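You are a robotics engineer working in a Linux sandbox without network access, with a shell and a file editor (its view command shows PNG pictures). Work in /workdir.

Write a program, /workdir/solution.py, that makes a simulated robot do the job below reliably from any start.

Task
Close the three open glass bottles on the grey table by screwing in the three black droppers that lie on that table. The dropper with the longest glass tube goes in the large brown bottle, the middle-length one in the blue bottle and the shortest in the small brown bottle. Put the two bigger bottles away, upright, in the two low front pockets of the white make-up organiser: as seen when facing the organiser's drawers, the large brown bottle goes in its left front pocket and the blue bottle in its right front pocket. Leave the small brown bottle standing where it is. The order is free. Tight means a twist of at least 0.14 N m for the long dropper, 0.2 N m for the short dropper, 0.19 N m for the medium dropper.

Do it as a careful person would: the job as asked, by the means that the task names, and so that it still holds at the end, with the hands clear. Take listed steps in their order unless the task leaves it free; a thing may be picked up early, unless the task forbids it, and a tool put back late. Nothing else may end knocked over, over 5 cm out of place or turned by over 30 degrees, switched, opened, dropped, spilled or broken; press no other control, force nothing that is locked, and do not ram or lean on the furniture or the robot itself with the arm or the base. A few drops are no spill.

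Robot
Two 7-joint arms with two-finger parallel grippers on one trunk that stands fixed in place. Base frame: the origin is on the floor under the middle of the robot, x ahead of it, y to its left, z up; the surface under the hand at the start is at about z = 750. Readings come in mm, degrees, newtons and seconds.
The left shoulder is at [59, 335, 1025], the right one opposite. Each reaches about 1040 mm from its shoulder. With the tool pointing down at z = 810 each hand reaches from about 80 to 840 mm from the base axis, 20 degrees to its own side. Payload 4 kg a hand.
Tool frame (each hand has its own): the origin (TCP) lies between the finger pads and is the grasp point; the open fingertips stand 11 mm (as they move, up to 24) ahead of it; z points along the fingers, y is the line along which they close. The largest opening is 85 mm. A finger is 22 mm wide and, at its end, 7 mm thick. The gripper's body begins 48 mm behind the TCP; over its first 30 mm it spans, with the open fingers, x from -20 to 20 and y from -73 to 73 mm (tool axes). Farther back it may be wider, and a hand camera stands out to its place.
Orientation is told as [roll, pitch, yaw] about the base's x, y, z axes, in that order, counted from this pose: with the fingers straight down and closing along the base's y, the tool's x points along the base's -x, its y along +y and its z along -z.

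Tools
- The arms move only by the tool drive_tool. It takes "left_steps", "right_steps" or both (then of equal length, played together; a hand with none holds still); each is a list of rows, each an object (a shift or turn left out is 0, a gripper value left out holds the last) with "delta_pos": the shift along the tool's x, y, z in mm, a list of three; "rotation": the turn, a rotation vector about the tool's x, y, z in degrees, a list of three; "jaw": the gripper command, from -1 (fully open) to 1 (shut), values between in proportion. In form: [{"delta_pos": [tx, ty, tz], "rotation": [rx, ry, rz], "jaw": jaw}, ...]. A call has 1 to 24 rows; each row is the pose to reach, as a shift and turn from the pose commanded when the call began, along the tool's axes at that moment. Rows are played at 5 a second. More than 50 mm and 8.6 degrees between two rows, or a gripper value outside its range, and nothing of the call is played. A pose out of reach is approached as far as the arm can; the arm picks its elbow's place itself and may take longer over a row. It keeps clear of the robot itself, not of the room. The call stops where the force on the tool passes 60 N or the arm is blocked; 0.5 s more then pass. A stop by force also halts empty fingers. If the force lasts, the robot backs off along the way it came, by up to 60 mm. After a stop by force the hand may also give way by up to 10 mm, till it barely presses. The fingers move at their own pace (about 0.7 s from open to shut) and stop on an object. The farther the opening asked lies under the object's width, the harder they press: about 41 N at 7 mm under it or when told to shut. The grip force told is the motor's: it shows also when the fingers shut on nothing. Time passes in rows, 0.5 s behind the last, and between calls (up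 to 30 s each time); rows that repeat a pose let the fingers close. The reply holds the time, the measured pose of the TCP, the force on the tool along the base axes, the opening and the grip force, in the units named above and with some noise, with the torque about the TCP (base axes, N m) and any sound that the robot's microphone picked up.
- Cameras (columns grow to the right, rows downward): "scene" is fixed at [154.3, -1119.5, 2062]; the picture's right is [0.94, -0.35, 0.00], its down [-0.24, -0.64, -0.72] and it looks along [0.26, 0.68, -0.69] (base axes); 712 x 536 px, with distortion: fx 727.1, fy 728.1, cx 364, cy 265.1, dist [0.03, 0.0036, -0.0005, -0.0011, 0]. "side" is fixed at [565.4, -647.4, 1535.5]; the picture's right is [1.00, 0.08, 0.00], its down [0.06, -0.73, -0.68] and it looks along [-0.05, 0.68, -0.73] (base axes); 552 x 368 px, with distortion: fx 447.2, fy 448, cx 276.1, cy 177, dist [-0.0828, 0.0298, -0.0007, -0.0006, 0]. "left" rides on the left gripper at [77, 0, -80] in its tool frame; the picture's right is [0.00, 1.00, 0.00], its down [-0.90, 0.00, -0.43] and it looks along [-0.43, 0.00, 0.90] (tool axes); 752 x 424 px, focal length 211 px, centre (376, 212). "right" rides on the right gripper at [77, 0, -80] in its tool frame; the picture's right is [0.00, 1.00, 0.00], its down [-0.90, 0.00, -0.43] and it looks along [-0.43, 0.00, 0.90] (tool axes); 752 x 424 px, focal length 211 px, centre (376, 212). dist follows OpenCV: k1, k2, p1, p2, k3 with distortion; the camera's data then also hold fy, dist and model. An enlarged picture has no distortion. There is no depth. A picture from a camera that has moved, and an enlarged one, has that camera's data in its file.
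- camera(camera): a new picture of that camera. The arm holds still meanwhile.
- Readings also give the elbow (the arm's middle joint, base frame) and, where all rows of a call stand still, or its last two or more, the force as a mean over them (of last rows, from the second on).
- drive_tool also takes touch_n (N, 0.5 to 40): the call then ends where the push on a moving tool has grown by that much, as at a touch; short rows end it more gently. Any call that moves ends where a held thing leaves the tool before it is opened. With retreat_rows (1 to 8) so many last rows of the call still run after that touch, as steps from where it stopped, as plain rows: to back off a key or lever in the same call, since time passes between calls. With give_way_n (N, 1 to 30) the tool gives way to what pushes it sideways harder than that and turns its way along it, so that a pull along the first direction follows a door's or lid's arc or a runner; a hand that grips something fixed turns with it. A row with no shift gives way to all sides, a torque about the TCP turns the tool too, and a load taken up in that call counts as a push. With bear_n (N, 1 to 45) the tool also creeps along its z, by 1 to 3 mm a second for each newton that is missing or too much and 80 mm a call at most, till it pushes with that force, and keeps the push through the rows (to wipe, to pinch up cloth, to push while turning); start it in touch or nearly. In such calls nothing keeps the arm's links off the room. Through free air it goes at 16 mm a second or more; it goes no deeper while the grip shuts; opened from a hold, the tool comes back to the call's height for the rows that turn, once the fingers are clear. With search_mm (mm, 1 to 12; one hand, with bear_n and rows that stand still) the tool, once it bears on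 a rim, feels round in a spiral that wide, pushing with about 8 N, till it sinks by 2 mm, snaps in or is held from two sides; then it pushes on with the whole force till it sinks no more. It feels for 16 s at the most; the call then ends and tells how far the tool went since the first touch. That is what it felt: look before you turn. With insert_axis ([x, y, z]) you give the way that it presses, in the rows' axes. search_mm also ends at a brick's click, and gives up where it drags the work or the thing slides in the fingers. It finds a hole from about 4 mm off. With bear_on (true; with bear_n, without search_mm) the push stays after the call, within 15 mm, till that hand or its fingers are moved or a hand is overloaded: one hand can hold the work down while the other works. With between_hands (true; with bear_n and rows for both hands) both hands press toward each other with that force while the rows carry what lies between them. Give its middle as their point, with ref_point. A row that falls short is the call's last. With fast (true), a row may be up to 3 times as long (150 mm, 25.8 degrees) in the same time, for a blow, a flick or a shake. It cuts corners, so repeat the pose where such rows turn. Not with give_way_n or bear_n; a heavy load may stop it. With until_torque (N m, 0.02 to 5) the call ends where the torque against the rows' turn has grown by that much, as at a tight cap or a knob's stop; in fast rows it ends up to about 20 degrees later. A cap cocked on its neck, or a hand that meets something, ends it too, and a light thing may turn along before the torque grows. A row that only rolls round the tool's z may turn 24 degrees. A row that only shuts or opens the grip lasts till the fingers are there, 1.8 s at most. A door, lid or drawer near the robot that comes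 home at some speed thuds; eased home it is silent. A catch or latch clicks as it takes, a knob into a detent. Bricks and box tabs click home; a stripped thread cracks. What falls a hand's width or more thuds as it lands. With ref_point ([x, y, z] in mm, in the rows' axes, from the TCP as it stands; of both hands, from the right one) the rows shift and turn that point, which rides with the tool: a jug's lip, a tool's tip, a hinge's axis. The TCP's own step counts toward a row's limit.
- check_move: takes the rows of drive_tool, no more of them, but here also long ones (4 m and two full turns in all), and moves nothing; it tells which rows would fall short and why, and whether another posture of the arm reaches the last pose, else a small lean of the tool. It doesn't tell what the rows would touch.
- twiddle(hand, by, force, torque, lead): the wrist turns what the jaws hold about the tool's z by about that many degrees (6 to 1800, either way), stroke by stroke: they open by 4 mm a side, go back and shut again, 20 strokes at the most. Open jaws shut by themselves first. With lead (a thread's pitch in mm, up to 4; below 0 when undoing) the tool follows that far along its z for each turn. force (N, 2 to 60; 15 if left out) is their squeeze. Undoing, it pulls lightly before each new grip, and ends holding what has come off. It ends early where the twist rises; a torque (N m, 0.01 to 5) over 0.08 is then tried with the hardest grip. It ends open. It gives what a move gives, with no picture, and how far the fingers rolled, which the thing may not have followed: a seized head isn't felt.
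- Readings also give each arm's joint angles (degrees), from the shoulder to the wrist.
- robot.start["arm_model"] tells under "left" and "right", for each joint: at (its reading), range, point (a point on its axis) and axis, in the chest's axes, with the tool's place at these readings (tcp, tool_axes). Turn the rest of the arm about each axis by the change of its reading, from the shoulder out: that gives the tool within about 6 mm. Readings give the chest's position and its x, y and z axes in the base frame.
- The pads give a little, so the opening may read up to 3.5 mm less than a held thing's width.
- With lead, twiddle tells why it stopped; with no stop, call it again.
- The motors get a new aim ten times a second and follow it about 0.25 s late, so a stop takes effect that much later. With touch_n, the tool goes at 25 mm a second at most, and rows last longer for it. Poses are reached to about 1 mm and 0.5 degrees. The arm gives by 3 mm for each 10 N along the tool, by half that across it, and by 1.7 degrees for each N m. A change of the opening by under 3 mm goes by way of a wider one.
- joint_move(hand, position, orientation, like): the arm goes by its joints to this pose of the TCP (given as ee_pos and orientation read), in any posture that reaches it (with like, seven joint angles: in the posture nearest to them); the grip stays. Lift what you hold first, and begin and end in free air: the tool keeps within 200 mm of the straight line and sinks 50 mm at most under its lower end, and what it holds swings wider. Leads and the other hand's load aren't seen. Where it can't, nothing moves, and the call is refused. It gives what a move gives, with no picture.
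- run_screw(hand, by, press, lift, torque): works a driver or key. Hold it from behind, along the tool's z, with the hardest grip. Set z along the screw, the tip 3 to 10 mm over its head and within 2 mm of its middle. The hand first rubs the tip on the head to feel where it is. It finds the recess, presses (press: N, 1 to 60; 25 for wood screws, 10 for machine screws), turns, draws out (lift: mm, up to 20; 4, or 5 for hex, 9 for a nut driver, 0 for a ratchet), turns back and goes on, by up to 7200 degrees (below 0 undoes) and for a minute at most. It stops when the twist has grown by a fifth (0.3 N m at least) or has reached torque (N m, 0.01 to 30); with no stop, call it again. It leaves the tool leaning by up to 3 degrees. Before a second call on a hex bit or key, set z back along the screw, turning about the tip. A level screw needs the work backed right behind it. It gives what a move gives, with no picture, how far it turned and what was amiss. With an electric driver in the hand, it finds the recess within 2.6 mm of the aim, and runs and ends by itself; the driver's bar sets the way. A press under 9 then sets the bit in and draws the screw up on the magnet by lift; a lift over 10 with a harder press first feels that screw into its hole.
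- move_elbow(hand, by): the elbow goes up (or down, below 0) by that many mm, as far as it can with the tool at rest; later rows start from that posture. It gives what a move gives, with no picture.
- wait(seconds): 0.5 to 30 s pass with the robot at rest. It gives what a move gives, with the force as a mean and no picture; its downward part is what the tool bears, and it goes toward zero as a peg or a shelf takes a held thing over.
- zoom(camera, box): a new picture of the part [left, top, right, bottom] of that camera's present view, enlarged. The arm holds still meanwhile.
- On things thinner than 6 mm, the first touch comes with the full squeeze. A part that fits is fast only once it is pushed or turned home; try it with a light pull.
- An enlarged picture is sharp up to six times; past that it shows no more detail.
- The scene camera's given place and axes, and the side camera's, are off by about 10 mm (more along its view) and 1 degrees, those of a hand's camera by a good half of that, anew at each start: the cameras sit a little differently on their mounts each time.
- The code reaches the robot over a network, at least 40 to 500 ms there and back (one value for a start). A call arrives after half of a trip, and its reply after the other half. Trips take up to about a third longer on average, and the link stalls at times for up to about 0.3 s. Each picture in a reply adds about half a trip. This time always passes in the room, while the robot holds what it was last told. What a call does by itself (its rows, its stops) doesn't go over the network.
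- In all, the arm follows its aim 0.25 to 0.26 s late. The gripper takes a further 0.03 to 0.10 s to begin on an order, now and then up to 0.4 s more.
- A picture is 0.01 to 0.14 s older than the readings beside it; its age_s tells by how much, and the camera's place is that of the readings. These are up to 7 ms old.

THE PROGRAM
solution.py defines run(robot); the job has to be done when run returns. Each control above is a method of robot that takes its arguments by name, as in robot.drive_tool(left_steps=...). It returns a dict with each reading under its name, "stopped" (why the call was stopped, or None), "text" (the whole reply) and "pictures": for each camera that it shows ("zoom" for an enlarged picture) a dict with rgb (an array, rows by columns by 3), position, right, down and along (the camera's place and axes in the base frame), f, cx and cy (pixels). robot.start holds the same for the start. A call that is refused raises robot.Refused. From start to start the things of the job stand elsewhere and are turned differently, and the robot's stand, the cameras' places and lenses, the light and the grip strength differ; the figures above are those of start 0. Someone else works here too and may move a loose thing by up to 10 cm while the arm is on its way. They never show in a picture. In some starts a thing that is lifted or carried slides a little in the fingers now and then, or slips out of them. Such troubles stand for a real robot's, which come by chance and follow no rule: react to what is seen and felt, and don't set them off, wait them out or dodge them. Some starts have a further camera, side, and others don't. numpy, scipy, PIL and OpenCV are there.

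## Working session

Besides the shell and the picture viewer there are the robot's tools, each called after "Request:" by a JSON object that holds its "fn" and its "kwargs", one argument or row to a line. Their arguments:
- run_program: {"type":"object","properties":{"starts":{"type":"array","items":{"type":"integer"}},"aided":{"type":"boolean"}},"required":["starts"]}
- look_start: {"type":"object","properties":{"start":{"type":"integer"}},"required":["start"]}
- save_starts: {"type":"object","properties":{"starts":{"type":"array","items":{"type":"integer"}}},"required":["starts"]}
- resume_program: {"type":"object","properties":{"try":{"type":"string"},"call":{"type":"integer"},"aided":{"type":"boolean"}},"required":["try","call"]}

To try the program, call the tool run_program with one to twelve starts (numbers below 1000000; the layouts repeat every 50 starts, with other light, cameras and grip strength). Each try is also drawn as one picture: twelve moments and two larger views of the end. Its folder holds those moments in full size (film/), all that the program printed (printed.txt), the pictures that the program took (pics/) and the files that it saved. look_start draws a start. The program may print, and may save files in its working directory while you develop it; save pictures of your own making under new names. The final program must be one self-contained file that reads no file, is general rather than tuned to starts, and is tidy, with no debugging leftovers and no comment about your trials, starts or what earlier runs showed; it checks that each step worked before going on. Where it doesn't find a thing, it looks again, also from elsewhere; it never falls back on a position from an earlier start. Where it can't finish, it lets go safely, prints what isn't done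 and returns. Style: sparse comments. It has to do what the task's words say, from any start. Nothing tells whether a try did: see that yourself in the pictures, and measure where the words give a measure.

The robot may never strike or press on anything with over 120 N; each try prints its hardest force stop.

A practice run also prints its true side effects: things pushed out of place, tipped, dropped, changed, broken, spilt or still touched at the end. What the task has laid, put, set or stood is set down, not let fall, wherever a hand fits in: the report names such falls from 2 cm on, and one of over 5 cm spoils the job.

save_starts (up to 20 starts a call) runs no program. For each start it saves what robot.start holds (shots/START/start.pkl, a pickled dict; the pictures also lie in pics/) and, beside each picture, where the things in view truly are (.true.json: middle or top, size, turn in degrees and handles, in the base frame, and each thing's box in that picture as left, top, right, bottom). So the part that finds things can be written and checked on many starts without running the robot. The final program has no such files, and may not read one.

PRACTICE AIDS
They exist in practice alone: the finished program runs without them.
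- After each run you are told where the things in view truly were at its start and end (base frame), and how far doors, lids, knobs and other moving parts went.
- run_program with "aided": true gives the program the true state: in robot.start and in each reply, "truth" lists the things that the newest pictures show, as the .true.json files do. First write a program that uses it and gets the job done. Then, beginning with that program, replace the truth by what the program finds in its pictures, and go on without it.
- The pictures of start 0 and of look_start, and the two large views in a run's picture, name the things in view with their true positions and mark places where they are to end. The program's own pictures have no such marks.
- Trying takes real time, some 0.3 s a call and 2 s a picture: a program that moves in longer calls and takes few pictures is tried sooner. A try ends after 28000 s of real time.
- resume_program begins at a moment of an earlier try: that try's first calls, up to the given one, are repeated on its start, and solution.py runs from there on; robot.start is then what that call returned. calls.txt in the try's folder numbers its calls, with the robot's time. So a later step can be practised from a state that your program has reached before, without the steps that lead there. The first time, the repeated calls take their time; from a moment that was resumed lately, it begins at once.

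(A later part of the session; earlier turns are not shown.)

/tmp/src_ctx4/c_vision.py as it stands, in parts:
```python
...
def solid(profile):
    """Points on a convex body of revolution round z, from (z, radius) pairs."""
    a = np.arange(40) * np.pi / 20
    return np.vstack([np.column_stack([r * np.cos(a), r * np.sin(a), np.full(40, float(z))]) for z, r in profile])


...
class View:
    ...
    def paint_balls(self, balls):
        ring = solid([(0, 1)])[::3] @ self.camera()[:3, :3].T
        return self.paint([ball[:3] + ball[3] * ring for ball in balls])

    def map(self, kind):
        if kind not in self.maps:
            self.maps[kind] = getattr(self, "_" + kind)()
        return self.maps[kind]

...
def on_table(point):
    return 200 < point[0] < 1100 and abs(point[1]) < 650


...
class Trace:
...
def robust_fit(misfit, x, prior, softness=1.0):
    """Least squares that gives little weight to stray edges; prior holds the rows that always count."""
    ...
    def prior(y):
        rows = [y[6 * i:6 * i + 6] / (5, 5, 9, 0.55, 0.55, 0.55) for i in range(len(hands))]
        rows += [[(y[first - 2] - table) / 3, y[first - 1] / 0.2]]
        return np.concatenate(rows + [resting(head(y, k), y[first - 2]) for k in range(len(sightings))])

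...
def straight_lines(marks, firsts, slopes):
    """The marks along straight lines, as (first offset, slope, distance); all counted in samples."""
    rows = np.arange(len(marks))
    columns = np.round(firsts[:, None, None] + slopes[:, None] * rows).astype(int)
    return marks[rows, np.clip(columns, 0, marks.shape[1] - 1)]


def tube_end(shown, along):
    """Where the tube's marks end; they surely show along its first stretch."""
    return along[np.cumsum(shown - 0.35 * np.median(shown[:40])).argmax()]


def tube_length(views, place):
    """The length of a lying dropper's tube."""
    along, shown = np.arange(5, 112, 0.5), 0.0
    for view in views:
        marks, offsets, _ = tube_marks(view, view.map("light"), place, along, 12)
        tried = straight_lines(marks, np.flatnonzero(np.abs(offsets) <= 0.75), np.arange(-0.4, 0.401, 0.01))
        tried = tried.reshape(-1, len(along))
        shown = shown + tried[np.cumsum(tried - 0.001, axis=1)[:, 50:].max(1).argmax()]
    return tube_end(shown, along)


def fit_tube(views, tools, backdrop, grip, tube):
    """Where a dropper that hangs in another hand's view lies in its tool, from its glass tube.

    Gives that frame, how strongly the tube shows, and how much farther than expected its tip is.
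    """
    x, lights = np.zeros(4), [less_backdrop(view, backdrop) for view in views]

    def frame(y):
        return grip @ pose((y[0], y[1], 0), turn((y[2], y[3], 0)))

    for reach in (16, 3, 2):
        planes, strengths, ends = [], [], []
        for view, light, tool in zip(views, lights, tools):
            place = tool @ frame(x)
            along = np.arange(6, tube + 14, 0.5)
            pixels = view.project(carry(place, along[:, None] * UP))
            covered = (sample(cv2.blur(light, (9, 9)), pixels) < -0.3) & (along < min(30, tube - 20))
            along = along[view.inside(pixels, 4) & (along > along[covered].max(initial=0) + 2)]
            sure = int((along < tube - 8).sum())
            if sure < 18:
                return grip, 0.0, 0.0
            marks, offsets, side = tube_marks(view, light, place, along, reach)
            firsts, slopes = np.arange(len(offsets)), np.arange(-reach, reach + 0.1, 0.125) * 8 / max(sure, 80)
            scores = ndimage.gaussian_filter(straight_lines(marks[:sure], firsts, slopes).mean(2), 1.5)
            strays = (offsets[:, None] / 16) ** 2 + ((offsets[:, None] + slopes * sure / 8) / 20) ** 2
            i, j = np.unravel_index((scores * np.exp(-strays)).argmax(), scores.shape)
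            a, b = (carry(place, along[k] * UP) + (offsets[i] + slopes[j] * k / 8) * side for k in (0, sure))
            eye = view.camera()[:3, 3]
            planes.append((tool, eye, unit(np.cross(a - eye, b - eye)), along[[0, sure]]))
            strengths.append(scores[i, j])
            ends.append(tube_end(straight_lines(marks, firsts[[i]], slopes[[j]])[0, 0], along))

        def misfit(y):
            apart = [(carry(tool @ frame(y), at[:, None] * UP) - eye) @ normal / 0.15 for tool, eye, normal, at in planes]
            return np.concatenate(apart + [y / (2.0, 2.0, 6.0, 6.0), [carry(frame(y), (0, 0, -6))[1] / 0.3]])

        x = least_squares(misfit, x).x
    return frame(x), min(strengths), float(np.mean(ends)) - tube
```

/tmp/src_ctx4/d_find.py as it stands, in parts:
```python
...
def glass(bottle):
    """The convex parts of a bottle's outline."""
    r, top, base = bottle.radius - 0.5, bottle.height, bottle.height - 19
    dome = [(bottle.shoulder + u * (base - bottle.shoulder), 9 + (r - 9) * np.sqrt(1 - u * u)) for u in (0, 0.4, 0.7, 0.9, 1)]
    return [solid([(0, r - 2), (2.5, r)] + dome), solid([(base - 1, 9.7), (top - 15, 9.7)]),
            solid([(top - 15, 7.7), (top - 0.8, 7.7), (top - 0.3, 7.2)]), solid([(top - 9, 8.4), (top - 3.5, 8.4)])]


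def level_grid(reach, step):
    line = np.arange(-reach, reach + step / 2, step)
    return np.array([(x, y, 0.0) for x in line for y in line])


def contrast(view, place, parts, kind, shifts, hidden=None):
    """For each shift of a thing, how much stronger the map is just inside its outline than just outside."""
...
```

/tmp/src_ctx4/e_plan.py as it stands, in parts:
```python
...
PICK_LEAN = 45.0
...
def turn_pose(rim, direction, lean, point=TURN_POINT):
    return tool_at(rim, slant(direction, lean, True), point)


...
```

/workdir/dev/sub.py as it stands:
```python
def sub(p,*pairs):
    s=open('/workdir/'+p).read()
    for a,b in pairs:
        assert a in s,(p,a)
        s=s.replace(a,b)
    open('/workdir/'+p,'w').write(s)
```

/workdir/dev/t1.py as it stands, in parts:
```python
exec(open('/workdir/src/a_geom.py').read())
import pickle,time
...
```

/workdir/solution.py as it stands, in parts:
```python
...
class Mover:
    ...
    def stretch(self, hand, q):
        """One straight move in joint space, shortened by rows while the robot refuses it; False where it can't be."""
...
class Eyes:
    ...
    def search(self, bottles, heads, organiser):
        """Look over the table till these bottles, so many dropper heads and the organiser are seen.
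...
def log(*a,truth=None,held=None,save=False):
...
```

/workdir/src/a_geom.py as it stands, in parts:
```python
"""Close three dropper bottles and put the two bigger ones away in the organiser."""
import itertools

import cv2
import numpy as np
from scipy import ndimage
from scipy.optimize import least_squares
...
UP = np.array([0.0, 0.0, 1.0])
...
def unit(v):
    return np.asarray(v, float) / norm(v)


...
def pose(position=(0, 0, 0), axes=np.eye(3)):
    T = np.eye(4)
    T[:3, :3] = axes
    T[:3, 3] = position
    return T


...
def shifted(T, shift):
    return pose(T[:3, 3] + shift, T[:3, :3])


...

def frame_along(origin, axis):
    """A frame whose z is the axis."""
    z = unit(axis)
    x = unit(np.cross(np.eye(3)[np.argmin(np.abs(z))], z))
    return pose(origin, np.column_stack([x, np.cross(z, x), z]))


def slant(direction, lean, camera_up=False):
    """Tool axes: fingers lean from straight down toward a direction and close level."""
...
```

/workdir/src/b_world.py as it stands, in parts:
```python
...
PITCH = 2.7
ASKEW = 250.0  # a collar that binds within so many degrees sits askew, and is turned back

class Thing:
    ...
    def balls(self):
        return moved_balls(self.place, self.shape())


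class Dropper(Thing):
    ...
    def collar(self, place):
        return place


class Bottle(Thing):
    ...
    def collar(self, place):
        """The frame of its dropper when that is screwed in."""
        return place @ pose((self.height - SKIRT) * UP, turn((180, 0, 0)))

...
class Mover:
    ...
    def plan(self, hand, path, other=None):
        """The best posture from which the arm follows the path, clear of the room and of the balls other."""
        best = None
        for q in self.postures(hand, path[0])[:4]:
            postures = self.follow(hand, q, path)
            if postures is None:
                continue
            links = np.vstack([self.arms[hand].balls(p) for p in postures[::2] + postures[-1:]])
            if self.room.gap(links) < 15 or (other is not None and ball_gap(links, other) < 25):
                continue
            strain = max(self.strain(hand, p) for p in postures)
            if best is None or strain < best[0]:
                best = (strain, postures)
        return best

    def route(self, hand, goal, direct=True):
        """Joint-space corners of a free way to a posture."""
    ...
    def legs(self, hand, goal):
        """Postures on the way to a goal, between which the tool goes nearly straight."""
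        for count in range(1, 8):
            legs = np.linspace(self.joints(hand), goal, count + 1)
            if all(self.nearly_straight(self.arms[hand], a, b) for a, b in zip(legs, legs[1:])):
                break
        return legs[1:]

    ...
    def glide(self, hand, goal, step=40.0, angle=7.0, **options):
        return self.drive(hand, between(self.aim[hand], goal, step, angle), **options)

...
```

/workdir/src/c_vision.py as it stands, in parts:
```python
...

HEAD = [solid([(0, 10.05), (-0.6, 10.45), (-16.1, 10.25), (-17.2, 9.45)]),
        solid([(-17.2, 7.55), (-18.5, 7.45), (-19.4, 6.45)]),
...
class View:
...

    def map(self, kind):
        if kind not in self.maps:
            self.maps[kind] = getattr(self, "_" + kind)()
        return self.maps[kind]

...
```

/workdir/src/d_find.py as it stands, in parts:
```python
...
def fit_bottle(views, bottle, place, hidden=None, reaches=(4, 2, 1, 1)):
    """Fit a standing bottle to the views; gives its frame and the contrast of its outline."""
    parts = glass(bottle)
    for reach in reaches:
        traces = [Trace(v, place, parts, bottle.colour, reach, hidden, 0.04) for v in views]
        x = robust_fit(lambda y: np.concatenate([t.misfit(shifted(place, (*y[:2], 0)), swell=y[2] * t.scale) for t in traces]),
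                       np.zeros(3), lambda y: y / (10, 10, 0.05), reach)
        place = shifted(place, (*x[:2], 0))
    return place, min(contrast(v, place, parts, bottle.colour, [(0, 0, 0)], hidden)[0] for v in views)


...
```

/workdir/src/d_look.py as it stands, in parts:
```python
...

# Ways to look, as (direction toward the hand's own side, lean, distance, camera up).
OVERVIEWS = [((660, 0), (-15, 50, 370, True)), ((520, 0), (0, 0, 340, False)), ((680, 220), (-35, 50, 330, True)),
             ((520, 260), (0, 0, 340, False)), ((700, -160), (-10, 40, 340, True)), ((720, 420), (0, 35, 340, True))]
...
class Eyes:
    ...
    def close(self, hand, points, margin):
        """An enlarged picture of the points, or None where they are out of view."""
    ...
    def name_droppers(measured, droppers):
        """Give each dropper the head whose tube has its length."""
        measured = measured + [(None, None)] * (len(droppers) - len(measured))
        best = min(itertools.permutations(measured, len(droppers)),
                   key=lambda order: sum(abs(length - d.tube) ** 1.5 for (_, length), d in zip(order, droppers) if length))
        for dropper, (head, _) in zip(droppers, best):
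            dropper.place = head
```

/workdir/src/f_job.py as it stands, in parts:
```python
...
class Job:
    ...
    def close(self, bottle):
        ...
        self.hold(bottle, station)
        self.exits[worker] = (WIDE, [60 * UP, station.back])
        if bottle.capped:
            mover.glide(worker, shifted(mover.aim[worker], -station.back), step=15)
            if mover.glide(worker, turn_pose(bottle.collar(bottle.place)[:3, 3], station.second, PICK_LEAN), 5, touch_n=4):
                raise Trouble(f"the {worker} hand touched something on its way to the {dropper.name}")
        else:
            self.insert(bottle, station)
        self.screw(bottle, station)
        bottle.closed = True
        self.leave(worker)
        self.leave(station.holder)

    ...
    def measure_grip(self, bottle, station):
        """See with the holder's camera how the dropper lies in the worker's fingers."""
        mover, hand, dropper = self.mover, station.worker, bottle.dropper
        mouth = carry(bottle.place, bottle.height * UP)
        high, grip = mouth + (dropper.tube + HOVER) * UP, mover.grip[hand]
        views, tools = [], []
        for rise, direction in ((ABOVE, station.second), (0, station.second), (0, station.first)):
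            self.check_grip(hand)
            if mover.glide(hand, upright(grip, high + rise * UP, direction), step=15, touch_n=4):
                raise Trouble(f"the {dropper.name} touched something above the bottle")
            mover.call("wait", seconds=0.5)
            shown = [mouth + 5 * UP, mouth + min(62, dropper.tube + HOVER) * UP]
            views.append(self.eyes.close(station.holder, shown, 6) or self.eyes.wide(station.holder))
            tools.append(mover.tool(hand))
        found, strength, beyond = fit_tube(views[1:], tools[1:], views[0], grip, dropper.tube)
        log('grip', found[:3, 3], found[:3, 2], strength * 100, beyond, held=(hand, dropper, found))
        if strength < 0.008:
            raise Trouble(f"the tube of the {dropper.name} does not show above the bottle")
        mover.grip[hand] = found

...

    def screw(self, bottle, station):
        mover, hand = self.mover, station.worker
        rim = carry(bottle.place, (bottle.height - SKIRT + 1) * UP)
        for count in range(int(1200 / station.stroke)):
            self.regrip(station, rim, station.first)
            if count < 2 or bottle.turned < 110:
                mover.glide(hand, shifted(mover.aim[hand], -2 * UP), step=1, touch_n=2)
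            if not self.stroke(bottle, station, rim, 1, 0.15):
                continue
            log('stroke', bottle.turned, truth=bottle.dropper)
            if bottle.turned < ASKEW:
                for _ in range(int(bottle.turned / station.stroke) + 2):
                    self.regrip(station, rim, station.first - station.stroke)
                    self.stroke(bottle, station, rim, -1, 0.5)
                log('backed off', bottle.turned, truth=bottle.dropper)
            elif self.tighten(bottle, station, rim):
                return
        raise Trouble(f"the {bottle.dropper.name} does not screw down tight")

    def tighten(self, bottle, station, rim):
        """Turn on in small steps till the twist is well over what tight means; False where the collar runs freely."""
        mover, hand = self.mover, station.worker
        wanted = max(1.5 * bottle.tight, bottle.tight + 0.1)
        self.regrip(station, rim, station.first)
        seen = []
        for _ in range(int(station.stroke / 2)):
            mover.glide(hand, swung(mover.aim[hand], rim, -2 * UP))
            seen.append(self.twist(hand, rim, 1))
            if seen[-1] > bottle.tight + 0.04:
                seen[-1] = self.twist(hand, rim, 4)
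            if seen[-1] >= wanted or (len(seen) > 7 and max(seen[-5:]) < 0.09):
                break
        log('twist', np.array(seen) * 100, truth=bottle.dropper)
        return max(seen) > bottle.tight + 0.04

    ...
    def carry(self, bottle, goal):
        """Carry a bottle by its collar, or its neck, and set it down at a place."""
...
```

```bash
cd /workdir && python - <<'E'
exec(open('dev/sub.py').read())
sub('src/c_vision.py',
("    Gives that frame, how strongly the tube shows, and how much farther than expected its tip is.\n","    Gives that frame, and how strongly the tube shows.\n"),
("        planes, strengths, ends = [], [], []\n","        planes, strengths = [], []\n"),
("                return grip, 0.0, 0.0\n","                return grip, 0.0\n"),
("            ends.append(tube_end(straight_lines(marks, firsts[[i]], slopes[[j]])[0, 0], along))\n",""),
("    return frame(x), min(strengths), float(np.mean(ends)) - tube\n","    return frame(x), min(strengths)\n"),
('''def tube_end(shown, along):
    """Where the tube's marks end; they surely show along its first stretch."""
    return along[np.cumsum(shown - 0.35 * np.median(shown[:40])).argmax()]


''',''),
('''    """The length of a lying dropper's tube."""''','''    """The length of a lying dropper's tube: where the marks end that surely show along its first stretch."""'''),
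("    return tube_end(shown, along)\n","    return along[np.cumsum(shown - 0.35 * np.median(shown[:40])).argmax()]\n"))
sub('src/f_job.py',("found, strength, beyond = fit_tube","found, strength = fit_tube"),("strength * 100, beyond, held","strength * 100, held"))
E
cat > final.py <<'E'
import glob,re,ast,collections
s=''.join(open(f).read() for f in sorted(glob.glob('/workdir/src/[a-z]_*.py')))
s='\n'.join(l for l in s.split('\n') if not re.match(r'\s*log\(',l))
t=ast.parse(s); assert not re.search(r'(?<![.\w])log\(',s)
open('/workdir/solution.py','w').write(s)
words=collections.Counter(re.findall(r'[A-Za-z_]\w*',s))
defs=set()
for n in ast.walk(t):
    if isinstance(n,(ast.FunctionDef,ast.ClassDef)): defs.add(n.name)
    if isinstance(n,ast.Name) and isinstance(n.ctx,ast.Store): defs.add(n.id)
    if isinstance(n,ast.Attribute) and isinstance(n.ctx,ast.Store): defs.add(n.attr)
print('once:',[d for d in defs if words[d]<2])
loads={n.attr for n in ast.walk(t) if isinstance(n,ast.Attribute) and isinstance(n.ctx,ast.Load)}
print('attrs never read:',{n.attr for n in ast.walk(t) if isinstance(n,ast.Attribute) and isinstance(n.ctx,ast.Store)}-loads)
for f in ast.walk(t):
    if isinstance(f,ast.FunctionDef):
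        st={n.id for n in ast.walk(f) if isinstance(n,ast.Name) and isinstance(n.ctx,ast.Store)}|{a.arg for a in f.args.args}
        ld={n.id for n in ast.walk(f) if isinstance(n,ast.Name) and isinstance(n.ctx,ast.Load)}
        if st-ld-{'_','self'}: print('unused in',f.name,st-ld-{'_','self'})
print('long:',[(i+1,len(l)) for i,l in enumerate(s.split('\n')) if len(l)>120]); print(len(s.split('\n')),'lines')
E
python final.py; awk 'length>120{print FILENAME":"FNR": "$0}' src/*.py | grep -v 'log('
```

```text
once: ['_robot', 'frame_along', '_blue', '_light', '_brown', '_dark']
attrs never read: set()
long: [(457, 126), (733, 123), (778, 123), (837, 123), (919, 122), (931, 126), (982, 127), (994, 123), (999, 124), (1000, 126), (1010, 128), (1021, 126), (1035, 121), (1068, 126), (1103, 125), (1122, 121), (1277, 123), (1358, 125), (1657, 123)]
1975 lines
src/b_world.py:254:             if all(self.stretch(hand, q) for corner in self.route(hand, goal, attempt == 0) for q in self.legs(hand, corner)):
src/c_vision.py:182:         J = np.column_stack([(np.concatenate([misfit(x + d), prior(x + d)]) - both) / 1e-2 for d in np.eye(len(x)) * 1e-2])
src/c_vision.py:227:         if on_table(middle) and scale > 0.35 and 200 < stats[k, 4] / scale ** 2 < 1600 and max(stats[k, 2:4]) < 90 * scale:
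src/c_vision.py:286:     fine = [np.clip(cv2.GaussianBlur(v.map("light"), (0, 0), 1) - cv2.GaussianBlur(v.map("light"), (0, 0), 3), -0.05, 0.05)
src/c_vision.py:368:             apart = [(carry(tool @ frame(y), at[:, None] * UP) - eye) @ normal / 0.15 for tool, eye, normal, at in planes]
src/d_find.py:8:     dome = [(bottle.shoulder + u * (base - bottle.shoulder), 9 + (r - 9) * np.sqrt(1 - u * u)) for u in (0, 0.4, 0.7, 0.9, 1)]
src/d_find.py:59:         x = robust_fit(lambda y: np.concatenate([t.misfit(shifted(place, (*y[:2], 0)), swell=y[2] * t.scale) for t in traces]),
src/d_find.py:71:         x = robust_fit(lambda y: trace.misfit(bottle.collar(shifted(place, (*y, 0)))), np.zeros(2), lambda y: y / 5, reach)
src/d_find.py:76: KNOBS = [solid([(z - 7, 4), (z - 3, 7.5), (z + 3, 7.5), (z + 7, 4)]) + (x, 1.7, 0) for z in (34.5, 91.5) for x in (-13, -5)]
src/d_find.py:77: WIRES = np.array([((22.5, -50, 123), (22.5, 50, 123)), ((22.5, 50, 123), (157, 50, 123)), ((22.5, -50, 123), (157, -50, 123)),
src/d_find.py:87:         scores = np.sqrt(np.prod([np.maximum(contrast(view, place, KNOBS[k:k + 2], "brown", shifts), 0.05) for k in (0, 2)], 0))
src/d_find.py:98:     for angles, shifts in ((np.arange(-40, 40.1, 1.0), level_grid(6, 1.5)), (np.arange(-1, 1.1, 0.25), level_grid(1.5, 0.5))):
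src/d_look.py:8: CALIBRATION = [(0, -10, 300, False), (0, 30, 175, False), (170, 0, 250, False), (0, 45, 240, True), (-70, 45, 175, True),
src/d_look.py:41:         half = size * min(max(((np.ptp(pixels, axis=0) / 2 + margin * lens["f"] / p[:, 2].min()) / size).max(), 1 / 12), 0.45)
src/d_look.py:76:         return view.paint_balls([ball for b in self.bottles if b is not thing and b.place is not None for ball in b.balls()])
src/d_look.py:96:         view = self.close(hand, carry(guess, [(0, 0, 0), (0, 0, bottle.height + 25 * bottle.capped)]), bottle.radius + 8)
src/d_look.py:254:                    key=lambda order: sum(abs(length - d.tube) ** 1.5 for (_, length), d in zip(order, droppers) if length))
src/e_plan.py:79:     """The first posture for picking up, or laying down, a thing with its head at this place; None where there is no room."""
src/f_job.py:154:             if mover.glide(worker, turn_pose(bottle.collar(bottle.place)[:3, 3], station.second, PICK_LEAN), 5, touch_n=4):
```

```bash
cd /workdir && python - <<'E'
exec(open('dev/sub.py').read())
sub('src/a_geom.py',('''def frame_along(origin, axis):
    """A frame whose z is the axis."""
    z = unit(axis)
    x = unit(np.cross(np.eye(3)[np.argmin(np.abs(z))], z))
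    return pose(origin, np.column_stack([x, np.cross(z, x), z]))


''',''),
('''"""Close three dropper bottles and put the two bigger ones away in the organiser."""
''','''"""Close three dropper bottles and put the two bigger ones away in the organiser.

Everything is found with the hand cameras. One hand holds a bottle while the other puts its dropper in
and screws it tight. Lengths are in mm, angles in degrees; poses and frames are 4 x 4 matrices.
"""
'''))
sub('src/b_world.py',('''            if all(self.stretch(hand, q) for corner in self.route(hand, goal, attempt == 0) for q in self.legs(hand, corner)):
''','''            corners = self.route(hand, goal, attempt == 0)
            if all(self.stretch(hand, q) for corner in corners for q in self.legs(hand, corner)):
'''))
sub('src/c_vision.py',('''        J = np.column_stack([(np.concatenate([misfit(x + d), prior(x + d)]) - both) / 1e-2 for d in np.eye(len(x)) * 1e-2])
''','''        J = np.column_stack([(np.concatenate([misfit(y), prior(y)]) - both) / 1e-2 for y in x + np.eye(len(x)) * 1e-2])
'''),
('''        if on_table(middle) and scale > 0.35 and 200 < stats[k, 4] / scale ** 2 < 1600 and max(stats[k, 2:4]) < 90 * scale:
            if view.map("robot")[labels == k].mean() < 0.6:
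''','''        if on_table(middle) and scale > 0.35 and 200 < stats[k, 4] / scale ** 2 < 1600:
            if max(stats[k, 2:4]) < 90 * scale and view.map("robot")[labels == k].mean() < 0.6:
'''),
('''    fine = [np.clip(cv2.GaussianBlur(v.map("light"), (0, 0), 1) - cv2.GaussianBlur(v.map("light"), (0, 0), 3), -0.05, 0.05)
            for v in (view, backdrop)]
''','''    fine = [np.clip(cv2.GaussianBlur(light, (0, 0), 1) - cv2.GaussianBlur(light, (0, 0), 3), -0.05, 0.05)
            for light in (view.map("light"), backdrop.map("light"))]
'''),
('''            apart = [(carry(tool @ frame(y), at[:, None] * UP) - eye) @ normal / 0.15 for tool, eye, normal, at in planes]
''','''            apart = [(carry(tool @ frame(y), at[:, None] * UP) - eye) @ normal / 0.15
                     for tool, eye, normal, at in planes]
'''),
('''HEAD = [solid(''','''# A dropper's black head, from the collar to the bulb.
HEAD = [solid('''),
('''    def map(self, kind):
''','''    def map(self, kind):
        """The picture as a map of one kind: robot, dark, light, brown or blue."""
'''))
sub('src/d_find.py',('''    dome = [(bottle.shoulder + u * (base - bottle.shoulder), 9 + (r - 9) * np.sqrt(1 - u * u)) for u in (0, 0.4, 0.7, 0.9, 1)]
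''','''    dome = [(bottle.shoulder + u * (base - bottle.shoulder), 9 + (r - 9) * np.sqrt(1 - u * u))
            for u in (0, 0.4, 0.7, 0.9, 1)]
'''),
('''    parts = glass(bottle)
    for reach in reaches:
''','''    parts = glass(bottle)

    def misfit(y):
        return np.concatenate([t.misfit(shifted(place, (*y[:2], 0)), swell=y[2] * t.scale) for t in traces])

    for reach in reaches:
'''),
('''        x = robust_fit(lambda y: np.concatenate([t.misfit(shifted(place, (*y[:2], 0)), swell=y[2] * t.scale) for t in traces]),
                       np.zeros(3), lambda y: y / (10, 10, 0.05), reach)
''','''        x = robust_fit(misfit, np.zeros(3), lambda y: y / (10, 10, 0.05), reach)
'''),
('''        x = robust_fit(lambda y: trace.misfit(bottle.collar(shifted(place, (*y, 0)))), np.zeros(2), lambda y: y / 5, reach)
''','''        x = robust_fit(lambda y: trace.misfit(bottle.collar(shifted(place, (*y, 0)))),
                       np.zeros(2), lambda y: y / 5, reach)
'''),
('''KNOBS = [solid([(z - 7, 4), (z - 3, 7.5), (z + 3, 7.5), (z + 7, 4)]) + (x, 1.7, 0) for z in (34.5, 91.5) for x in (-13, -5)]
WIRES = np.array([((22.5, -50, 123), (22.5, 50, 123)), ((22.5, 50, 123), (157, 50, 123)), ((22.5, -50, 123), (157, -50, 123)),
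                  ((0, -73, 60.3), (0, 73, 60.3)), ((0, 75.5, 5), (0, 75.5, 118)), ((0, -75, 5), (0, -75, 118)),
''','''# The organiser's knobs and its plainest edges, in its own frame.
KNOBS = [solid([(z - 7, 4), (z - 3, 7.5), (z + 3, 7.5), (z + 7, 4)]) + (x, 1.7, 0)
         for z in (34.5, 91.5) for x in (-13, -5)]
WIRES = np.array([((22.5, -50, 123), (22.5, 50, 123)), ((22.5, 50, 123), (157, 50, 123)),
                  ((22.5, -50, 123), (157, -50, 123)), ((0, -73, 60.3), (0, 73, 60.3)),
                  ((0, 75.5, 5), (0, 75.5, 118)), ((0, -75, 5), (0, -75, 118)),
'''),
('''        scores = np.sqrt(np.prod([np.maximum(contrast(view, place, KNOBS[k:k + 2], "brown", shifts), 0.05) for k in (0, 2)], 0))
''','''        lower, upper = (np.maximum(contrast(view, place, KNOBS[k:k + 2], "brown", shifts), 0.05) for k in (0, 2))
        scores = np.sqrt(lower * upper)
'''),
('''    for angles, shifts in ((np.arange(-40, 40.1, 1.0), level_grid(6, 1.5)), (np.arange(-1, 1.1, 0.25), level_grid(1.5, 0.5))):
''','''    for angles, shifts in ((np.arange(-40, 40.1, 1.0), level_grid(6, 1.5)),
                           (np.arange(-1, 1.1, 0.25), level_grid(1.5, 0.5))):
'''))
sub('src/d_look.py',('''CALIBRATION = [(0, -10, 300, False), (0, 30, 175, False), (170, 0, 250, False), (0, 45, 240, True), (-70, 45, 175, True),
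               (90, 0, 230, False), (-40, 35, 210, True), (0, 10, 220, False)]
''','''CALIBRATION = [(0, -10, 300, False), (0, 30, 175, False), (170, 0, 250, False), (0, 45, 240, True),
               (-70, 45, 175, True), (90, 0, 230, False), (-40, 35, 210, True), (0, 10, 220, False)]
'''),
('''# Ways to look, as (direction toward the hand's own side, lean, distance, camera up).
''','''# Ways to look, as (direction toward the hand's own side, lean, distance, camera up); overviews begin with their aim.
'''),
('''        half = size * min(max(((np.ptp(pixels, axis=0) / 2 + margin * lens["f"] / p[:, 2].min()) / size).max(), 1 / 12), 0.45)
''','''        needed = np.ptp(pixels, axis=0) / 2 + margin * lens["f"] / p[:, 2].min()
        half = size * np.clip((needed / size).max(), 1 / 12, 0.45)
'''),
('''        return view.paint_balls([ball for b in self.bottles if b is not thing and b.place is not None for ball in b.balls()])
''','''        others = [b for b in self.bottles if b is not thing and b.place is not None]
        return view.paint_balls([ball for b in others for ball in b.balls()])
'''),
('''        view = self.close(hand, carry(guess, [(0, 0, 0), (0, 0, bottle.height + 25 * bottle.capped)]), bottle.radius + 8)
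''','''        ends = carry(guess, [(0, 0, 0), (0, 0, bottle.height + 25 * bottle.capped)])
        view = self.close(hand, ends, bottle.radius + 8)
'''),
('''        measured = measured + [(None, None)] * (len(droppers) - len(measured))
        best = min(itertools.permutations(measured, len(droppers)),
                   key=lambda order: sum(abs(length - d.tube) ** 1.5 for (_, length), d in zip(order, droppers) if length))
''','''        def mismatch(order):
            return sum(abs(length - d.tube) ** 1.5 for (_, length), d in zip(order, droppers) if length)

        measured = measured + [(None, None)] * (len(droppers) - len(measured))
        best = min(itertools.permutations(measured, len(droppers)), key=mismatch)
'''))
sub('src/e_plan.py',('''    """The first posture for picking up, or laying down, a thing with its head at this place; None where there is no room."""
''','''    """The first posture for picking up, or laying down, a thing with its head at this place, or None."""
'''))
sub('src/f_job.py',('''            if mover.glide(worker, turn_pose(bottle.collar(bottle.place)[:3, 3], station.second, PICK_LEAN), 5, touch_n=4):
''','''            rim = bottle.collar(bottle.place)[:3, 3]
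            if mover.glide(worker, turn_pose(rim, station.second, PICK_LEAN), step=5, touch_n=4):
'''))
E
python final.py; sed -n '/^class Eyes/,/^# ----.*planning/p' solution.py | sed -n '195,275p'
```

```text
once: ['_light', '_dark', '_robot', '_blue', '_brown']
attrs never read: set()
long: []
1992 lines
        for _ in range(2):
            self.room.table, heads, match = calibrate([v for s in sightings for v in s], sightings, self.room.table)
            if min(match.values()) > 0.4:
                break
            sightings = [{v: p for v, p in s.items() if match[v] > 0.4} or s for s in sightings]
        self.doubt = 0.3
        return [(head, [v for v in tubes[k] if v]) for head, k in zip(heads, kept)]

    def survey(self):
        heads = [head for head, _ in self.search(self.bottles, 3, True)]
        if not heads or self.room.organiser is None:
            raise Trouble("the droppers or the organiser are not to be seen")
        for dropper, head in zip(self.droppers, heads):
            dropper.place = head
        measured = [(head, tube_length(views, head) if views else None) for head, views in self.calibrate(heads)]
        self.name_droppers(measured, self.droppers)
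        self.search(self.bottles, 0, True)

    def review(self):
        """Find everything anew."""
        loose = [b.dropper for b in self.bottles if not b.capped]
        measured = self.search(self.bottles, len(loose), True)
        for dropper in loose[:]:
            same = [k for k, (head, _) in enumerate(measured)
                    if dropper.place is not None and np.abs(head - dropper.place)[:3, 3].max() < 5]
            if same:
                dropper.place = measured.pop(same[0])[0]
                loose.remove(dropper)
        self.name_droppers(measured, loose)
        for bottle in self.bottles:
            if not bottle.capped and bottle.dropper.place is None and bottle.standing():
                bottle.capped = self.capped(bottle)

    def capped(self, bottle):
        """Whether a dropper sits in the bottle's neck."""
        for wide in self.overviews():
            view = self.close(wide.hand, carry(bottle.collar(bottle.place), (0, 0, -20)), 40)
            if view is not None:
                place, score = fit_cap(view, bottle, bottle.place)
                return score > 0.42 and norm((place - bottle.place)[:3, 3]) < 12
        return False

    @staticmethod
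    def name_droppers(measured, droppers):
        """Give each dropper the head whose tube has its length."""
        def mismatch(order):
            return sum(abs(length - d.tube) ** 1.5 for (_, length), d in zip(order, droppers) if length)

        measured = measured + [(None, None)] * (len(droppers) - len(measured))
        best = min(itertools.permutations(measured, len(droppers)), key=mismatch)
        for dropper, (head, _) in zip(droppers, best):
            dropper.place = head


# ---------------------------------------------------------------- planning the grasps
```

```bash
cd /workdir && python - <<'E'
exec(open('dev/sub.py').read())
sub('src/f_job.py',('''        self.screw(bottle, station)
        bottle.closed = True
''','''        twist = self.screw(bottle, station)
        bottle.closed = True
        print(f"The {bottle.name} is closed with the {dropper.name}, to a twist of {twist:.2f} N m.")
'''),
('''    def screw(self, bottle, station):
''','''    def screw(self, bottle, station):
        """Screw the collar down, stroke by stroke; gives the twist that it took."""
'''),
('''                log('backed off', bottle.turned, truth=bottle.dropper)
            elif self.tighten(bottle, station, rim):
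                return
''','''                continue
            twist = self.tighten(bottle, station, rim)
            if twist > bottle.tight + SURE:
                return twist
'''),
('''"""Turn on in small steps till the twist is well over what tight means; False where the collar runs freely."""''',
 '''"""Turn on in small steps till the twist is well over what tight means; gives the greatest twist."""'''),
('if seen[-1] > bottle.tight + 0.04:','if seen[-1] > bottle.tight + SURE:'),
('return max(seen) > bottle.tight + 0.04','return max(seen)'))
sub('src/b_world.py',('ASKEW = 250.0','SURE = 0.04  # N m by which a measured twist has to pass what tight means\nASKEW = 250.0'))
E
python final.py; sed -n '/^# -* the job/,$p' solution.py
```

```text
once: ['_light', '_robot', '_dark', '_brown', '_blue']
attrs never read: set()
long: []
1997 lines
# ---------------------------------------------------------------- the job

class Job:
    def __init__(self, robot):
        self.mover = Mover(robot)
        self.room = self.mover.room
        self.bottles = the_bottles()
        self.eyes = Eyes(self.mover, self.bottles)
        self.room.things = self.bottles + self.eyes.droppers
        self.missed = []  # places where a thing did not show, each with the place of the hand that looked
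        self.exits = {}  # for each hand at work: the opening and the shifts by which it leaves

    # Grasping and letting go

    def miss(self, hand, thing, place):
        """A thing does not show at its place; that counts, unless a new search has found it there since."""
        sight = np.concatenate([place[:3, 3], self.mover.tool(hand)[:3, 3]])
        if not any(norm(sight - other) < 10 for other in self.missed):
            self.missed.append(sight)
            raise Trouble(f"the {thing.name} is not where it was")
        thing.place = place

    def look_again(self, hand, thing):
        """Make sure that a thing is still where it was."""
        before = thing.place
        self.mover.call("wait", seconds=0.5)
        seen = self.eyes.spot_bottle(hand, thing) if thing in self.bottles else self.eyes.spot_dropper(hand, thing)
        if not seen or norm((thing.collar(thing.place) - thing.collar(before))[:3, 3]) > 7 \
                or thing.place[:3, 2] @ before[:3, 2] < 0.98:
            self.miss(hand, thing, before)

    def come_to(self, hand, thing, posture, opening, way):
        """Bring open fingers round a thing; way gives the path for the place where it is seen."""
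        mover = self.mover
        mover.jaws(hand, opening)
        mover.travel(hand, posture)
        for other in self.eyes.gone(hand, thing):
            self.miss(hand, other, other.place)
        self.look_again(hand, thing)
        high, first = mover.aim[hand], way(thing.place)[0]
        self.exits[hand] = (opening, [(high[2, 3] - first[2, 3]) * UP])
        mover.glide(hand, first, step=20)
        self.look_again(hand, thing)
        path = way(thing.place)
        self.exits[hand][1].insert(0, (path[0] - path[-1])[:3, 3])
        if not mover.drive(hand, path[:-1], touch_n=5):
            mover.settle(hand, path[-2], 1.0)
            mover.glide(hand, shifted(mover.aim[hand], (path[-1] - path[-2])[:3, 3]), touch_n=5)
        if norm((mover.tool(hand) - path[-1])[:3, 3]) > 4:
            raise Trouble(f"the {hand} hand touched something on its way to the {thing.name}")
        mover.settle(hand, path[-1])

    def shut_on(self, hand, width, name):
        found = self.mover.jaws(hand, 0)
        if not width - 4 < found < width + 2.5:
            raise Trouble(f"the {hand} hand shut to {found:.0f} mm, which is not the {name}")
        return found

    def leave(self, hand):
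        """Open, and draw back."""
        if hand in self.exits:
            opening, shifts = self.exits.pop(hand)
            self.mover.held[hand] = None
            self.mover.jaws(hand, opening)
            for shift in shifts:
                self.mover.glide(hand, shifted(self.mover.aim[hand], shift), step=15)

    def rest(self):
        for hand in sorted(HANDS, key=lambda h: -self.mover.tool(h)[2, 3]) * 2:
            self.mover.rest(hand)

    # Droppers

    def pick(self, thing, hand, grasp=SLANTING):
        """Take up a lying dropper, or a fallen bottle, by the collar."""
        mover = self.mover
        posture = plan_pick(mover, hand, thing, thing.collar(thing.place), grasp)
        if posture is None:
            raise NoWay(f"there is no room to pick up the {thing.name}")
        self.come_to(hand, thing, posture, WIDE, lambda place: pick_path(thing.collar(place), grasp))
        self.shut_on(hand, 2 * COLLAR_RADIUS, thing.name)
        mover.take(hand, thing)
        mover.grip[hand][1, 3] -= thing.collar(mover.grip[hand])[1, 3]
        for rise in (35, 35):
            mover.glide(hand, shifted(mover.aim[hand], rise * UP), step=10)
            self.check_grip(hand)
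        del self.exits[hand]

    def check_grip(self, hand):
        if self.mover.opening(hand) < 17:
            raise Trouble(f"the {self.mover.held[hand].name} has slipped in the {hand} hand")

    def lay_down(self, hand, thing, grasp=SLANTING, picker=None):
        """Lay a held dropper on the table where the picker can take it up."""
        mover = self.mover
        spots = free_spots(self.room, (560, SIDE[hand] * 20, self.room.table), 45, [])
        for spot, direction in itertools.product(spots[:150:3], (-SIDE[picker or hand] * 35, 0)):
            head = lying([*spot + COLLAR_RADIUS * UP, direction, 0])
            if self.room.gap(moved_balls(head, thing.shape()), table=False) > 35:
                posture = plan_pick(mover, hand, thing, head, grasp)
                if posture is not None and (picker is None or plan_pick(mover, picker, thing, head) is not None):
                    break
        else:
            raise NoWay(f"there is no room to lay down the {thing.name}")
        mover.travel(hand, posture)
        path = pick_path(head, grasp)
        mover.glide(hand, path[0], step=20, touch_n=3)
        self.exits[hand] = (WIDE, [130 * UP])
        mover.glide(hand, path[-1], step=4, touch_n=3)
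        self.leave(hand)
        thing.place = head

    def any_grasp(self, thing, grasps):
        """The first hand and grasp with which a lying thing can be picked up."""
        head = thing.collar(thing.place)
        for grasp, hand in itertools.product(grasps, sorted(HANDS, key=lambda h: -SIDE[h] * head[1, 3])):
            if plan_pick(self.mover, hand, thing, head, grasp) is not None:
                return hand, grasp
        raise NoWay(f"there is no room to pick up the {thing.name}")

    def relay(self, dropper, picker):
        """Move a dropper that can't be picked up as it lies."""
        hand, grasp = self.any_grasp(dropper, FROM_TOP + [SLANTING])
        self.pick(dropper, hand, grasp)
        self.lay_down(hand, dropper, grasp, picker)

    # Closing a bottle

    def close(self, bottle):
        """Close a bottle; or, where that can't be done as things lie, move one of them so that it can."""
        mover, dropper = self.mover, bottle.dropper
        options = [s for s in (plan_station(mover, bottle, bottle.place[:3, 3], w) for w in HANDS) if s]
        if not options:
            return self.make_room(bottle)
        options.sort(key=lambda s: -s.ease)
        station = next((s for s in options if bottle.capped
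                        or plan_pick(mover, s.worker, dropper, dropper.place) is not None), None)
        if station is None:
            return self.relay(dropper, options[0].worker)
        worker = station.worker
        if bottle.capped:
            mover.jaws(worker, WIDE)
        else:
            self.pick(dropper, worker)
        mover.travel(worker, station.working)
        self.hold(bottle, station)
        self.exits[worker] = (WIDE, [60 * UP, station.back])
        if bottle.capped:
            mover.glide(worker, shifted(mover.aim[worker], -station.back), step=15)
            rim = bottle.collar(bottle.place)[:3, 3]
            if mover.glide(worker, turn_pose(rim, station.second, PICK_LEAN), step=5, touch_n=4):
                raise Trouble(f"the {worker} hand touched something on its way to the {dropper.name}")
        else:
            self.insert(bottle, station)
        twist = self.screw(bottle, station)
        bottle.closed = True
        print(f"The {bottle.name} is closed with the {dropper.name}, to a twist of {twist:.2f} N m.")
        self.leave(worker)
        self.leave(station.holder)

    def make_room(self, bottle):
        """Carry a bottle to where both hands can work on it."""
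        for spot in free_spots(self.room, bottle.place[:3, 3], 70, [bottle])[:60:6]:
            if any(plan_station(self.mover, bottle, spot, w) for w in HANDS) and plan_carry(self.mover, bottle, spot):
                bottle.stowed = False
                return self.carry(bottle, spot)
        raise NoWay(f"there is no room to close the {bottle.name}")

    def hold(self, bottle, station):
        mover, hand = self.mover, station.holder
        self.come_to(hand, bottle, station.holding, 2 * bottle.radius + 14,
                     lambda place: hold_path(place[:3, 3], station.hold))
        self.shut_on(hand, 2 * bottle.radius, bottle.name)
        self.eyes.spot_bottle(hand, bottle)
        tool = mover.tool(hand)
        aside = carry(inverse(tool), carry(bottle.place, bottle.height * UP))[1]
        bottle.place = shifted(bottle.place, -aside * tool[:3, 1] * (1, 1, 0))

    def measure_grip(self, bottle, station):
        """See with the holder's camera how the dropper lies in the worker's fingers."""
        mover, hand, dropper = self.mover, station.worker, bottle.dropper
        mouth = carry(bottle.place, bottle.height * UP)
        high, grip = mouth + (dropper.tube + HOVER) * UP, mover.grip[hand]
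        views, tools = [], []
        for rise, direction in ((ABOVE, station.second), (0, station.second), (0, station.first)):
            self.check_grip(hand)
            if mover.glide(hand, upright(grip, high + rise * UP, direction), step=15, touch_n=4):
                raise Trouble(f"the {dropper.name} touched something above the bottle")
            mover.call("wait", seconds=0.5)
            shown = [mouth + 5 * UP, mouth + min(62, dropper.tube + HOVER) * UP]
            views.append(self.eyes.close(station.holder, shown, 6) or self.eyes.wide(station.holder))
            tools.append(mover.tool(hand))
        found, strength = fit_tube(views[1:], tools[1:], views[0], grip, dropper.tube)
        if strength < 0.008:
            raise Trouble(f"the tube of the {dropper.name} does not show above the bottle")
        mover.grip[hand] = found

    def insert(self, bottle, station):
        """Bring the tube into the bottle and the collar over its neck; where that fails, draw the tube out again."""
        mover, hand = self.mover, station.worker
        waiting = mover.aim[hand]
        try:
            self.enter(bottle, station)
            self.seat(bottle, station)
        except Trouble:
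            mover.glide(hand, shifted(mover.aim[hand], (waiting - mover.aim[hand])[2, 3] * UP), step=10)
            mover.glide(hand, waiting, step=15)
            del self.exits[hand]
            raise
        bottle.capped, mover.held[hand] = True, None

    def lower(self, bottle, station, start, by, step, within):
        """Lower the dropper till it touches something; start and the result are its rim's offsets from the mouth."""
        mover, hand = self.mover, station.worker
        mouth, grip = carry(bottle.place, bottle.height * UP), mover.grip[hand]
        begin = upright(grip, mouth + start, station.first)
        mover.glide(hand, shifted(mover.aim[hand], (begin - mover.tool(hand))[2, 3] * UP), step=10)
        mover.settle(hand, begin, within)
        mover.glide(hand, shifted(mover.aim[hand], -by * UP), step=step, touch_n=3)
        self.check_grip(hand)
        return carry(mover.tool(hand), grip[:3, 3]) - mouth

    def enter(self, bottle, station):
        """Bring the tube into the bottle; after a miss measure again, and at last feel round for the mouth."""
        mover, hand, tube = self.mover, station.worker, bottle.dropper.tube

        def goes_in(aside):
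            height = self.lower(bottle, station, (tube + 8) * UP + aside, tube + 4, 4, 0.8)[2]
            if height > 8:
                mover.glide(hand, shifted(mover.aim[hand], (tube + HOVER - height) * UP), step=10)
            return height <= 8

        for _ in range(3):
            width = mover.opening(hand)
            self.measure_grip(bottle, station)
            if abs(mover.opening(hand) - width) < 0.25 and goes_in(0):
                return
        if not any(goes_in(3 * heading(station.hold[0] + direction)) for direction in (0, 180, 90, 270)):
            raise Trouble(f"the tube of the {bottle.dropper.name} does not go into the bottle")

    def seat(self, bottle, station):
        # Each landing on the lip makes it less likely that the neck is there; the holder sees depth less well.
        places = level_grid(5, 0.25)
        deep = places @ heading(station.hold[0])
        likely = np.exp(-deep ** 2 / 4.5 - ((places ** 2).sum(1) - deep ** 2) / 1.6)
        for _ in range(20):
            aside = places[ndimage.gaussian_filter(likely.reshape(41, 41), 3).argmax()]
            rim = self.lower(bottle, station, 3 * UP + aside, 18, 1.5, 0.5)
            if rim[2] < -SEATED / 2:
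                return
            likely *= 1 - 0.9 * np.exp(-(np.linalg.norm((places - rim)[:, :2], axis=1) / 1.3) ** 4)
        raise Trouble(f"the collar of the {bottle.dropper.name} does not go over the neck")

    def twist(self, hand, axis, count):
        """The clockwise twist that a hand puts on an upright axis, as a mean of so many readings."""
        mover, readings = self.mover, []
        for _ in range(count):
            mover.call("wait", seconds=0.5)
            lever = (mover.tool(hand)[:3, 3] - axis) / 1000
            readings.append(mover.state[hand + "_ft_torque"][2] + np.cross(lever, mover.state[hand + "_mean force"])[2])
        return float(np.mean(readings))

    def regrip(self, station, rim, direction):
        """Open, swing round the collar and grip it anew."""
        mover, hand = self.mover, station.worker
        goal, now = turn_pose(rim, direction, station.lean), mover.aim[hand]
        swing = wrap(direction - bearing(now[:3, 2]))
        count = int(abs(swing) / 7.5) + 1
        path = [swung(now, rim, swing * k / count * UP) for k in range(1, count + 1)]
        mover.jaws(hand, LOOSE)
        mover.drive(hand, path[:-1] + between(path[-1], goal, 15))
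        mover.settle(hand, goal, 1.0)
        self.shut_on(hand, 2 * COLLAR_RADIUS, "collar")

    def stroke(self, bottle, station, rim, sense, torque):
        """Turn the collar along its thread, in (sense 1) or out (-1); gives why it stopped, if it did."""
        mover, hand = self.mover, station.worker
        begin, facing = mover.aim[hand], bearing(mover.tool(hand)[:3, 2])
        stopped = mover.drive(hand, [shifted(swung(begin, rim, -a * UP), -a / 360 * PITCH * UP)
                                     for a in sense * np.arange(5, station.stroke + 1, 5)], until_torque=torque)
        bottle.turned = max(bottle.turned + wrap(facing - bearing(mover.tool(hand)[:3, 2])), 0.0)
        return stopped

    def screw(self, bottle, station):
        """Screw the collar down, stroke by stroke; gives the twist that it took."""
        mover, hand = self.mover, station.worker
        rim = carry(bottle.place, (bottle.height - SKIRT + 1) * UP)
        for count in range(int(1200 / station.stroke)):
            self.regrip(station, rim, station.first)
            if count < 2 or bottle.turned < 110:
                mover.glide(hand, shifted(mover.aim[hand], -2 * UP), step=1, touch_n=2)
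            if not self.stroke(bottle, station, rim, 1, 0.15):
                continue
            if bottle.turned < ASKEW:
                for _ in range(int(bottle.turned / station.stroke) + 2):
                    self.regrip(station, rim, station.first - station.stroke)
                    self.stroke(bottle, station, rim, -1, 0.5)
                continue
            twist = self.tighten(bottle, station, rim)
            if twist > bottle.tight + SURE:
                return twist
        raise Trouble(f"the {bottle.dropper.name} does not screw down tight")

    def tighten(self, bottle, station, rim):
        """Turn on in small steps till the twist is well over what tight means; gives the greatest twist."""
        mover, hand = self.mover, station.worker
        wanted = max(1.5 * bottle.tight, bottle.tight + 0.1)
        self.regrip(station, rim, station.first)
        seen = []
        for _ in range(int(station.stroke / 2)):
            mover.glide(hand, swung(mover.aim[hand], rim, -2 * UP))
            seen.append(self.twist(hand, rim, 1))
            if seen[-1] > bottle.tight + SURE:
                seen[-1] = self.twist(hand, rim, 4)
            if seen[-1] >= wanted or (len(seen) > 7 and max(seen[-5:]) < 0.09):
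                break
        return max(seen)

    # Carrying a bottle

    def carry(self, bottle, goal):
        """Carry a bottle by its collar, or its neck, and set it down at a place."""
        mover, plan = self.mover, plan_carry(self.mover, bottle, goal)
        if plan is None:
            raise NoWay(f"there is no way to carry the {bottle.name}")
        hand, posture, grasp, corners, end = plan
        planned = bottle.place
        self.come_to(hand, bottle, posture, WIDE, lambda place: approach(shifted(grasp, (place - planned)[:3, 3])))
        width = self.shut_on(hand, 2 * COLLAR_RADIUS if bottle.capped else 19, bottle.name)
        grasp = mover.aim[hand]
        mover.take(hand, bottle)
        back = [grasp]  # the way back to the last place with free table below
        for corner in [shifted(grasp, (corners[0] - grasp)[2, 3] * UP)] + corners[1:]:
            stopped = mover.glide(hand, corner, step=10)
            if mover.opening(hand) < 5:
                raise Trouble(f"the {bottle.name} has slipped out of the {hand} hand")
            if stopped:
                break
            over_goal = norm((corner - end)[:2, 3]) < 1
            back = [corner] + (back if over_goal else [])
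            slid = abs(mover.opening(hand) - width) > 0.25 or mover.state[hand + "_gripper_force"] < 12
            if slid and not over_goal:
                break
        else:
            if self.set_down(hand, end):
                mover.call("wait", seconds=0.5)
                if not self.eyes.spot_bottle(hand, bottle):
                    raise Trouble(f"the {bottle.name} does not stand where it was set down")
                return
        mover.drive(hand, through([mover.aim[hand]] + back), touch_n=6)
        self.set_down(hand, shifted(mover.aim[hand], (grasp - mover.aim[hand])[2, 3] * UP))
        raise Trouble(f"the {bottle.name} slid or met something, and was set down on the way")

    def set_down(self, hand, end):
        """Lower a held bottle till it stands, and let go; False where it meets something too early."""
        mover = self.mover
        mover.glide(hand, shifted(end, -6 * UP), step=4, touch_n=3)
        if mover.tool(hand)[2, 3] - end[2, 3] > SAG + 4:
            return False
        mover.held[hand].place = pose((end @ mover.grip[hand])[:3, 3])
        self.exits[hand] = (LOOSE, [retreat(end)])
        self.leave(hand)
        return True

    def stand_up(self, bottle):
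        """Set a fallen bottle on its foot again."""
        hand, grasp = self.any_grasp(bottle, FALLEN)
        bottle.stowed = False
        self.pick(bottle, hand, grasp)
        self.put_bottle(hand, bottle)

    def put_bottle(self, hand, bottle):
        """Stand a held bottle on a free spot of the table."""
        mover = self.mover
        spots = free_spots(self.room, (640, 100 * bottle.pocket, self.room.table), 65, [])
        plan = plan_setting(mover, hand, bottle, mover.grip[hand], spots[:90:3])
        if plan is None:
            raise NoWay(f"there is no room to set down the {bottle.name}")
        posture, end = plan
        mover.travel(hand, posture)
        if not self.set_down(hand, end):
            raise Trouble(f"the {bottle.name} met something before it stood")

    # The whole

    def let_go(self):
        """Put down what is held, and take the hands out of the way."""
        mover = self.mover
        for hand in sorted(HANDS, key=lambda h: -mover.tool(h)[2, 3]):
            if mover.opening(hand) < 5:
                mover.held[hand] = None
            if mover.held[hand] is None:
                self.leave(hand)
        for hand, thing in mover.held.items():
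            if thing is not None:
                self.exits.pop(hand, None)
                mover.rest(OTHER[hand])
                (self.put_bottle if thing in self.bottles else self.lay_down)(hand, thing)
        self.rest()

    def recover(self):
        """Let go safely and see anew where everything is."""
        self.let_go()
        self.eyes.review()

    def step(self, bottle):
        self.let_go()
        if bottle.place is None or (bottle.dropper.place is None and not bottle.capped):
            raise Unseen(f"the {bottle.name} or its dropper is not to be seen")
        if not bottle.standing():
            self.stand_up(bottle)
        elif not bottle.closed:
            if bottle.stowed:
                bottle.home = bottle.place[:3, 3]
            self.close(bottle)
        else:
            self.carry(bottle, self.room.goal(bottle))
            bottle.stowed = True

    def work(self):
        """Take the next step for one bottle after the other, till a last look finds all done or nothing helps."""
        setbacks, reviewed = dict.fromkeys(self.bottles, 0), False
        for _ in range(40):
            left = [b for b in self.bottles if not b.done() and setbacks[b] < 8]
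            if not left and reviewed:
                break
            reviewed = not left
            if left:
                bottle = min(left, key=lambda b: setbacks[b] // 4)
                try:
                    self.step(bottle)
                    continue
                except FAULTS as fault:
                    print(f"Setback: {fault}")
                    setbacks[bottle] += 2 if isinstance(fault, NoWay) else 3 if isinstance(fault, Unseen) else 1
            persist(self.recover)

    def begin(self):
        self.rest()
        for hand in HANDS:
            self.mover.jaws(hand, 10)
        self.eyes.survey()

    def left_undone(self):
        for bottle in self.bottles:
            if not bottle.closed:
                yield f"the {bottle.name} is not closed"
            if not (bottle.stowed and bottle.standing()):
                yield f"the {bottle.name} was not seen standing in its place"
        yield from (f"the {hand} hand still holds the {thing.name}" for hand, thing in self.mover.held.items() if thing)

    def run(self):
        if persist(self.begin):
            self.work()
        persist(self.let_go)
        undone = "; ".join(self.left_undone())
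        print(f"Not done: {undone}." if undone else "Done: all three bottles are closed and in their places.")


def persist(action):
    """Try something up to three times; True once it has worked."""
    for _ in range(3):
        try:
            action()
            return True
        except FAULTS as fault:
            print(f"Setback: {fault}")
    return False


def run(robot):
    Job(robot).run()
```

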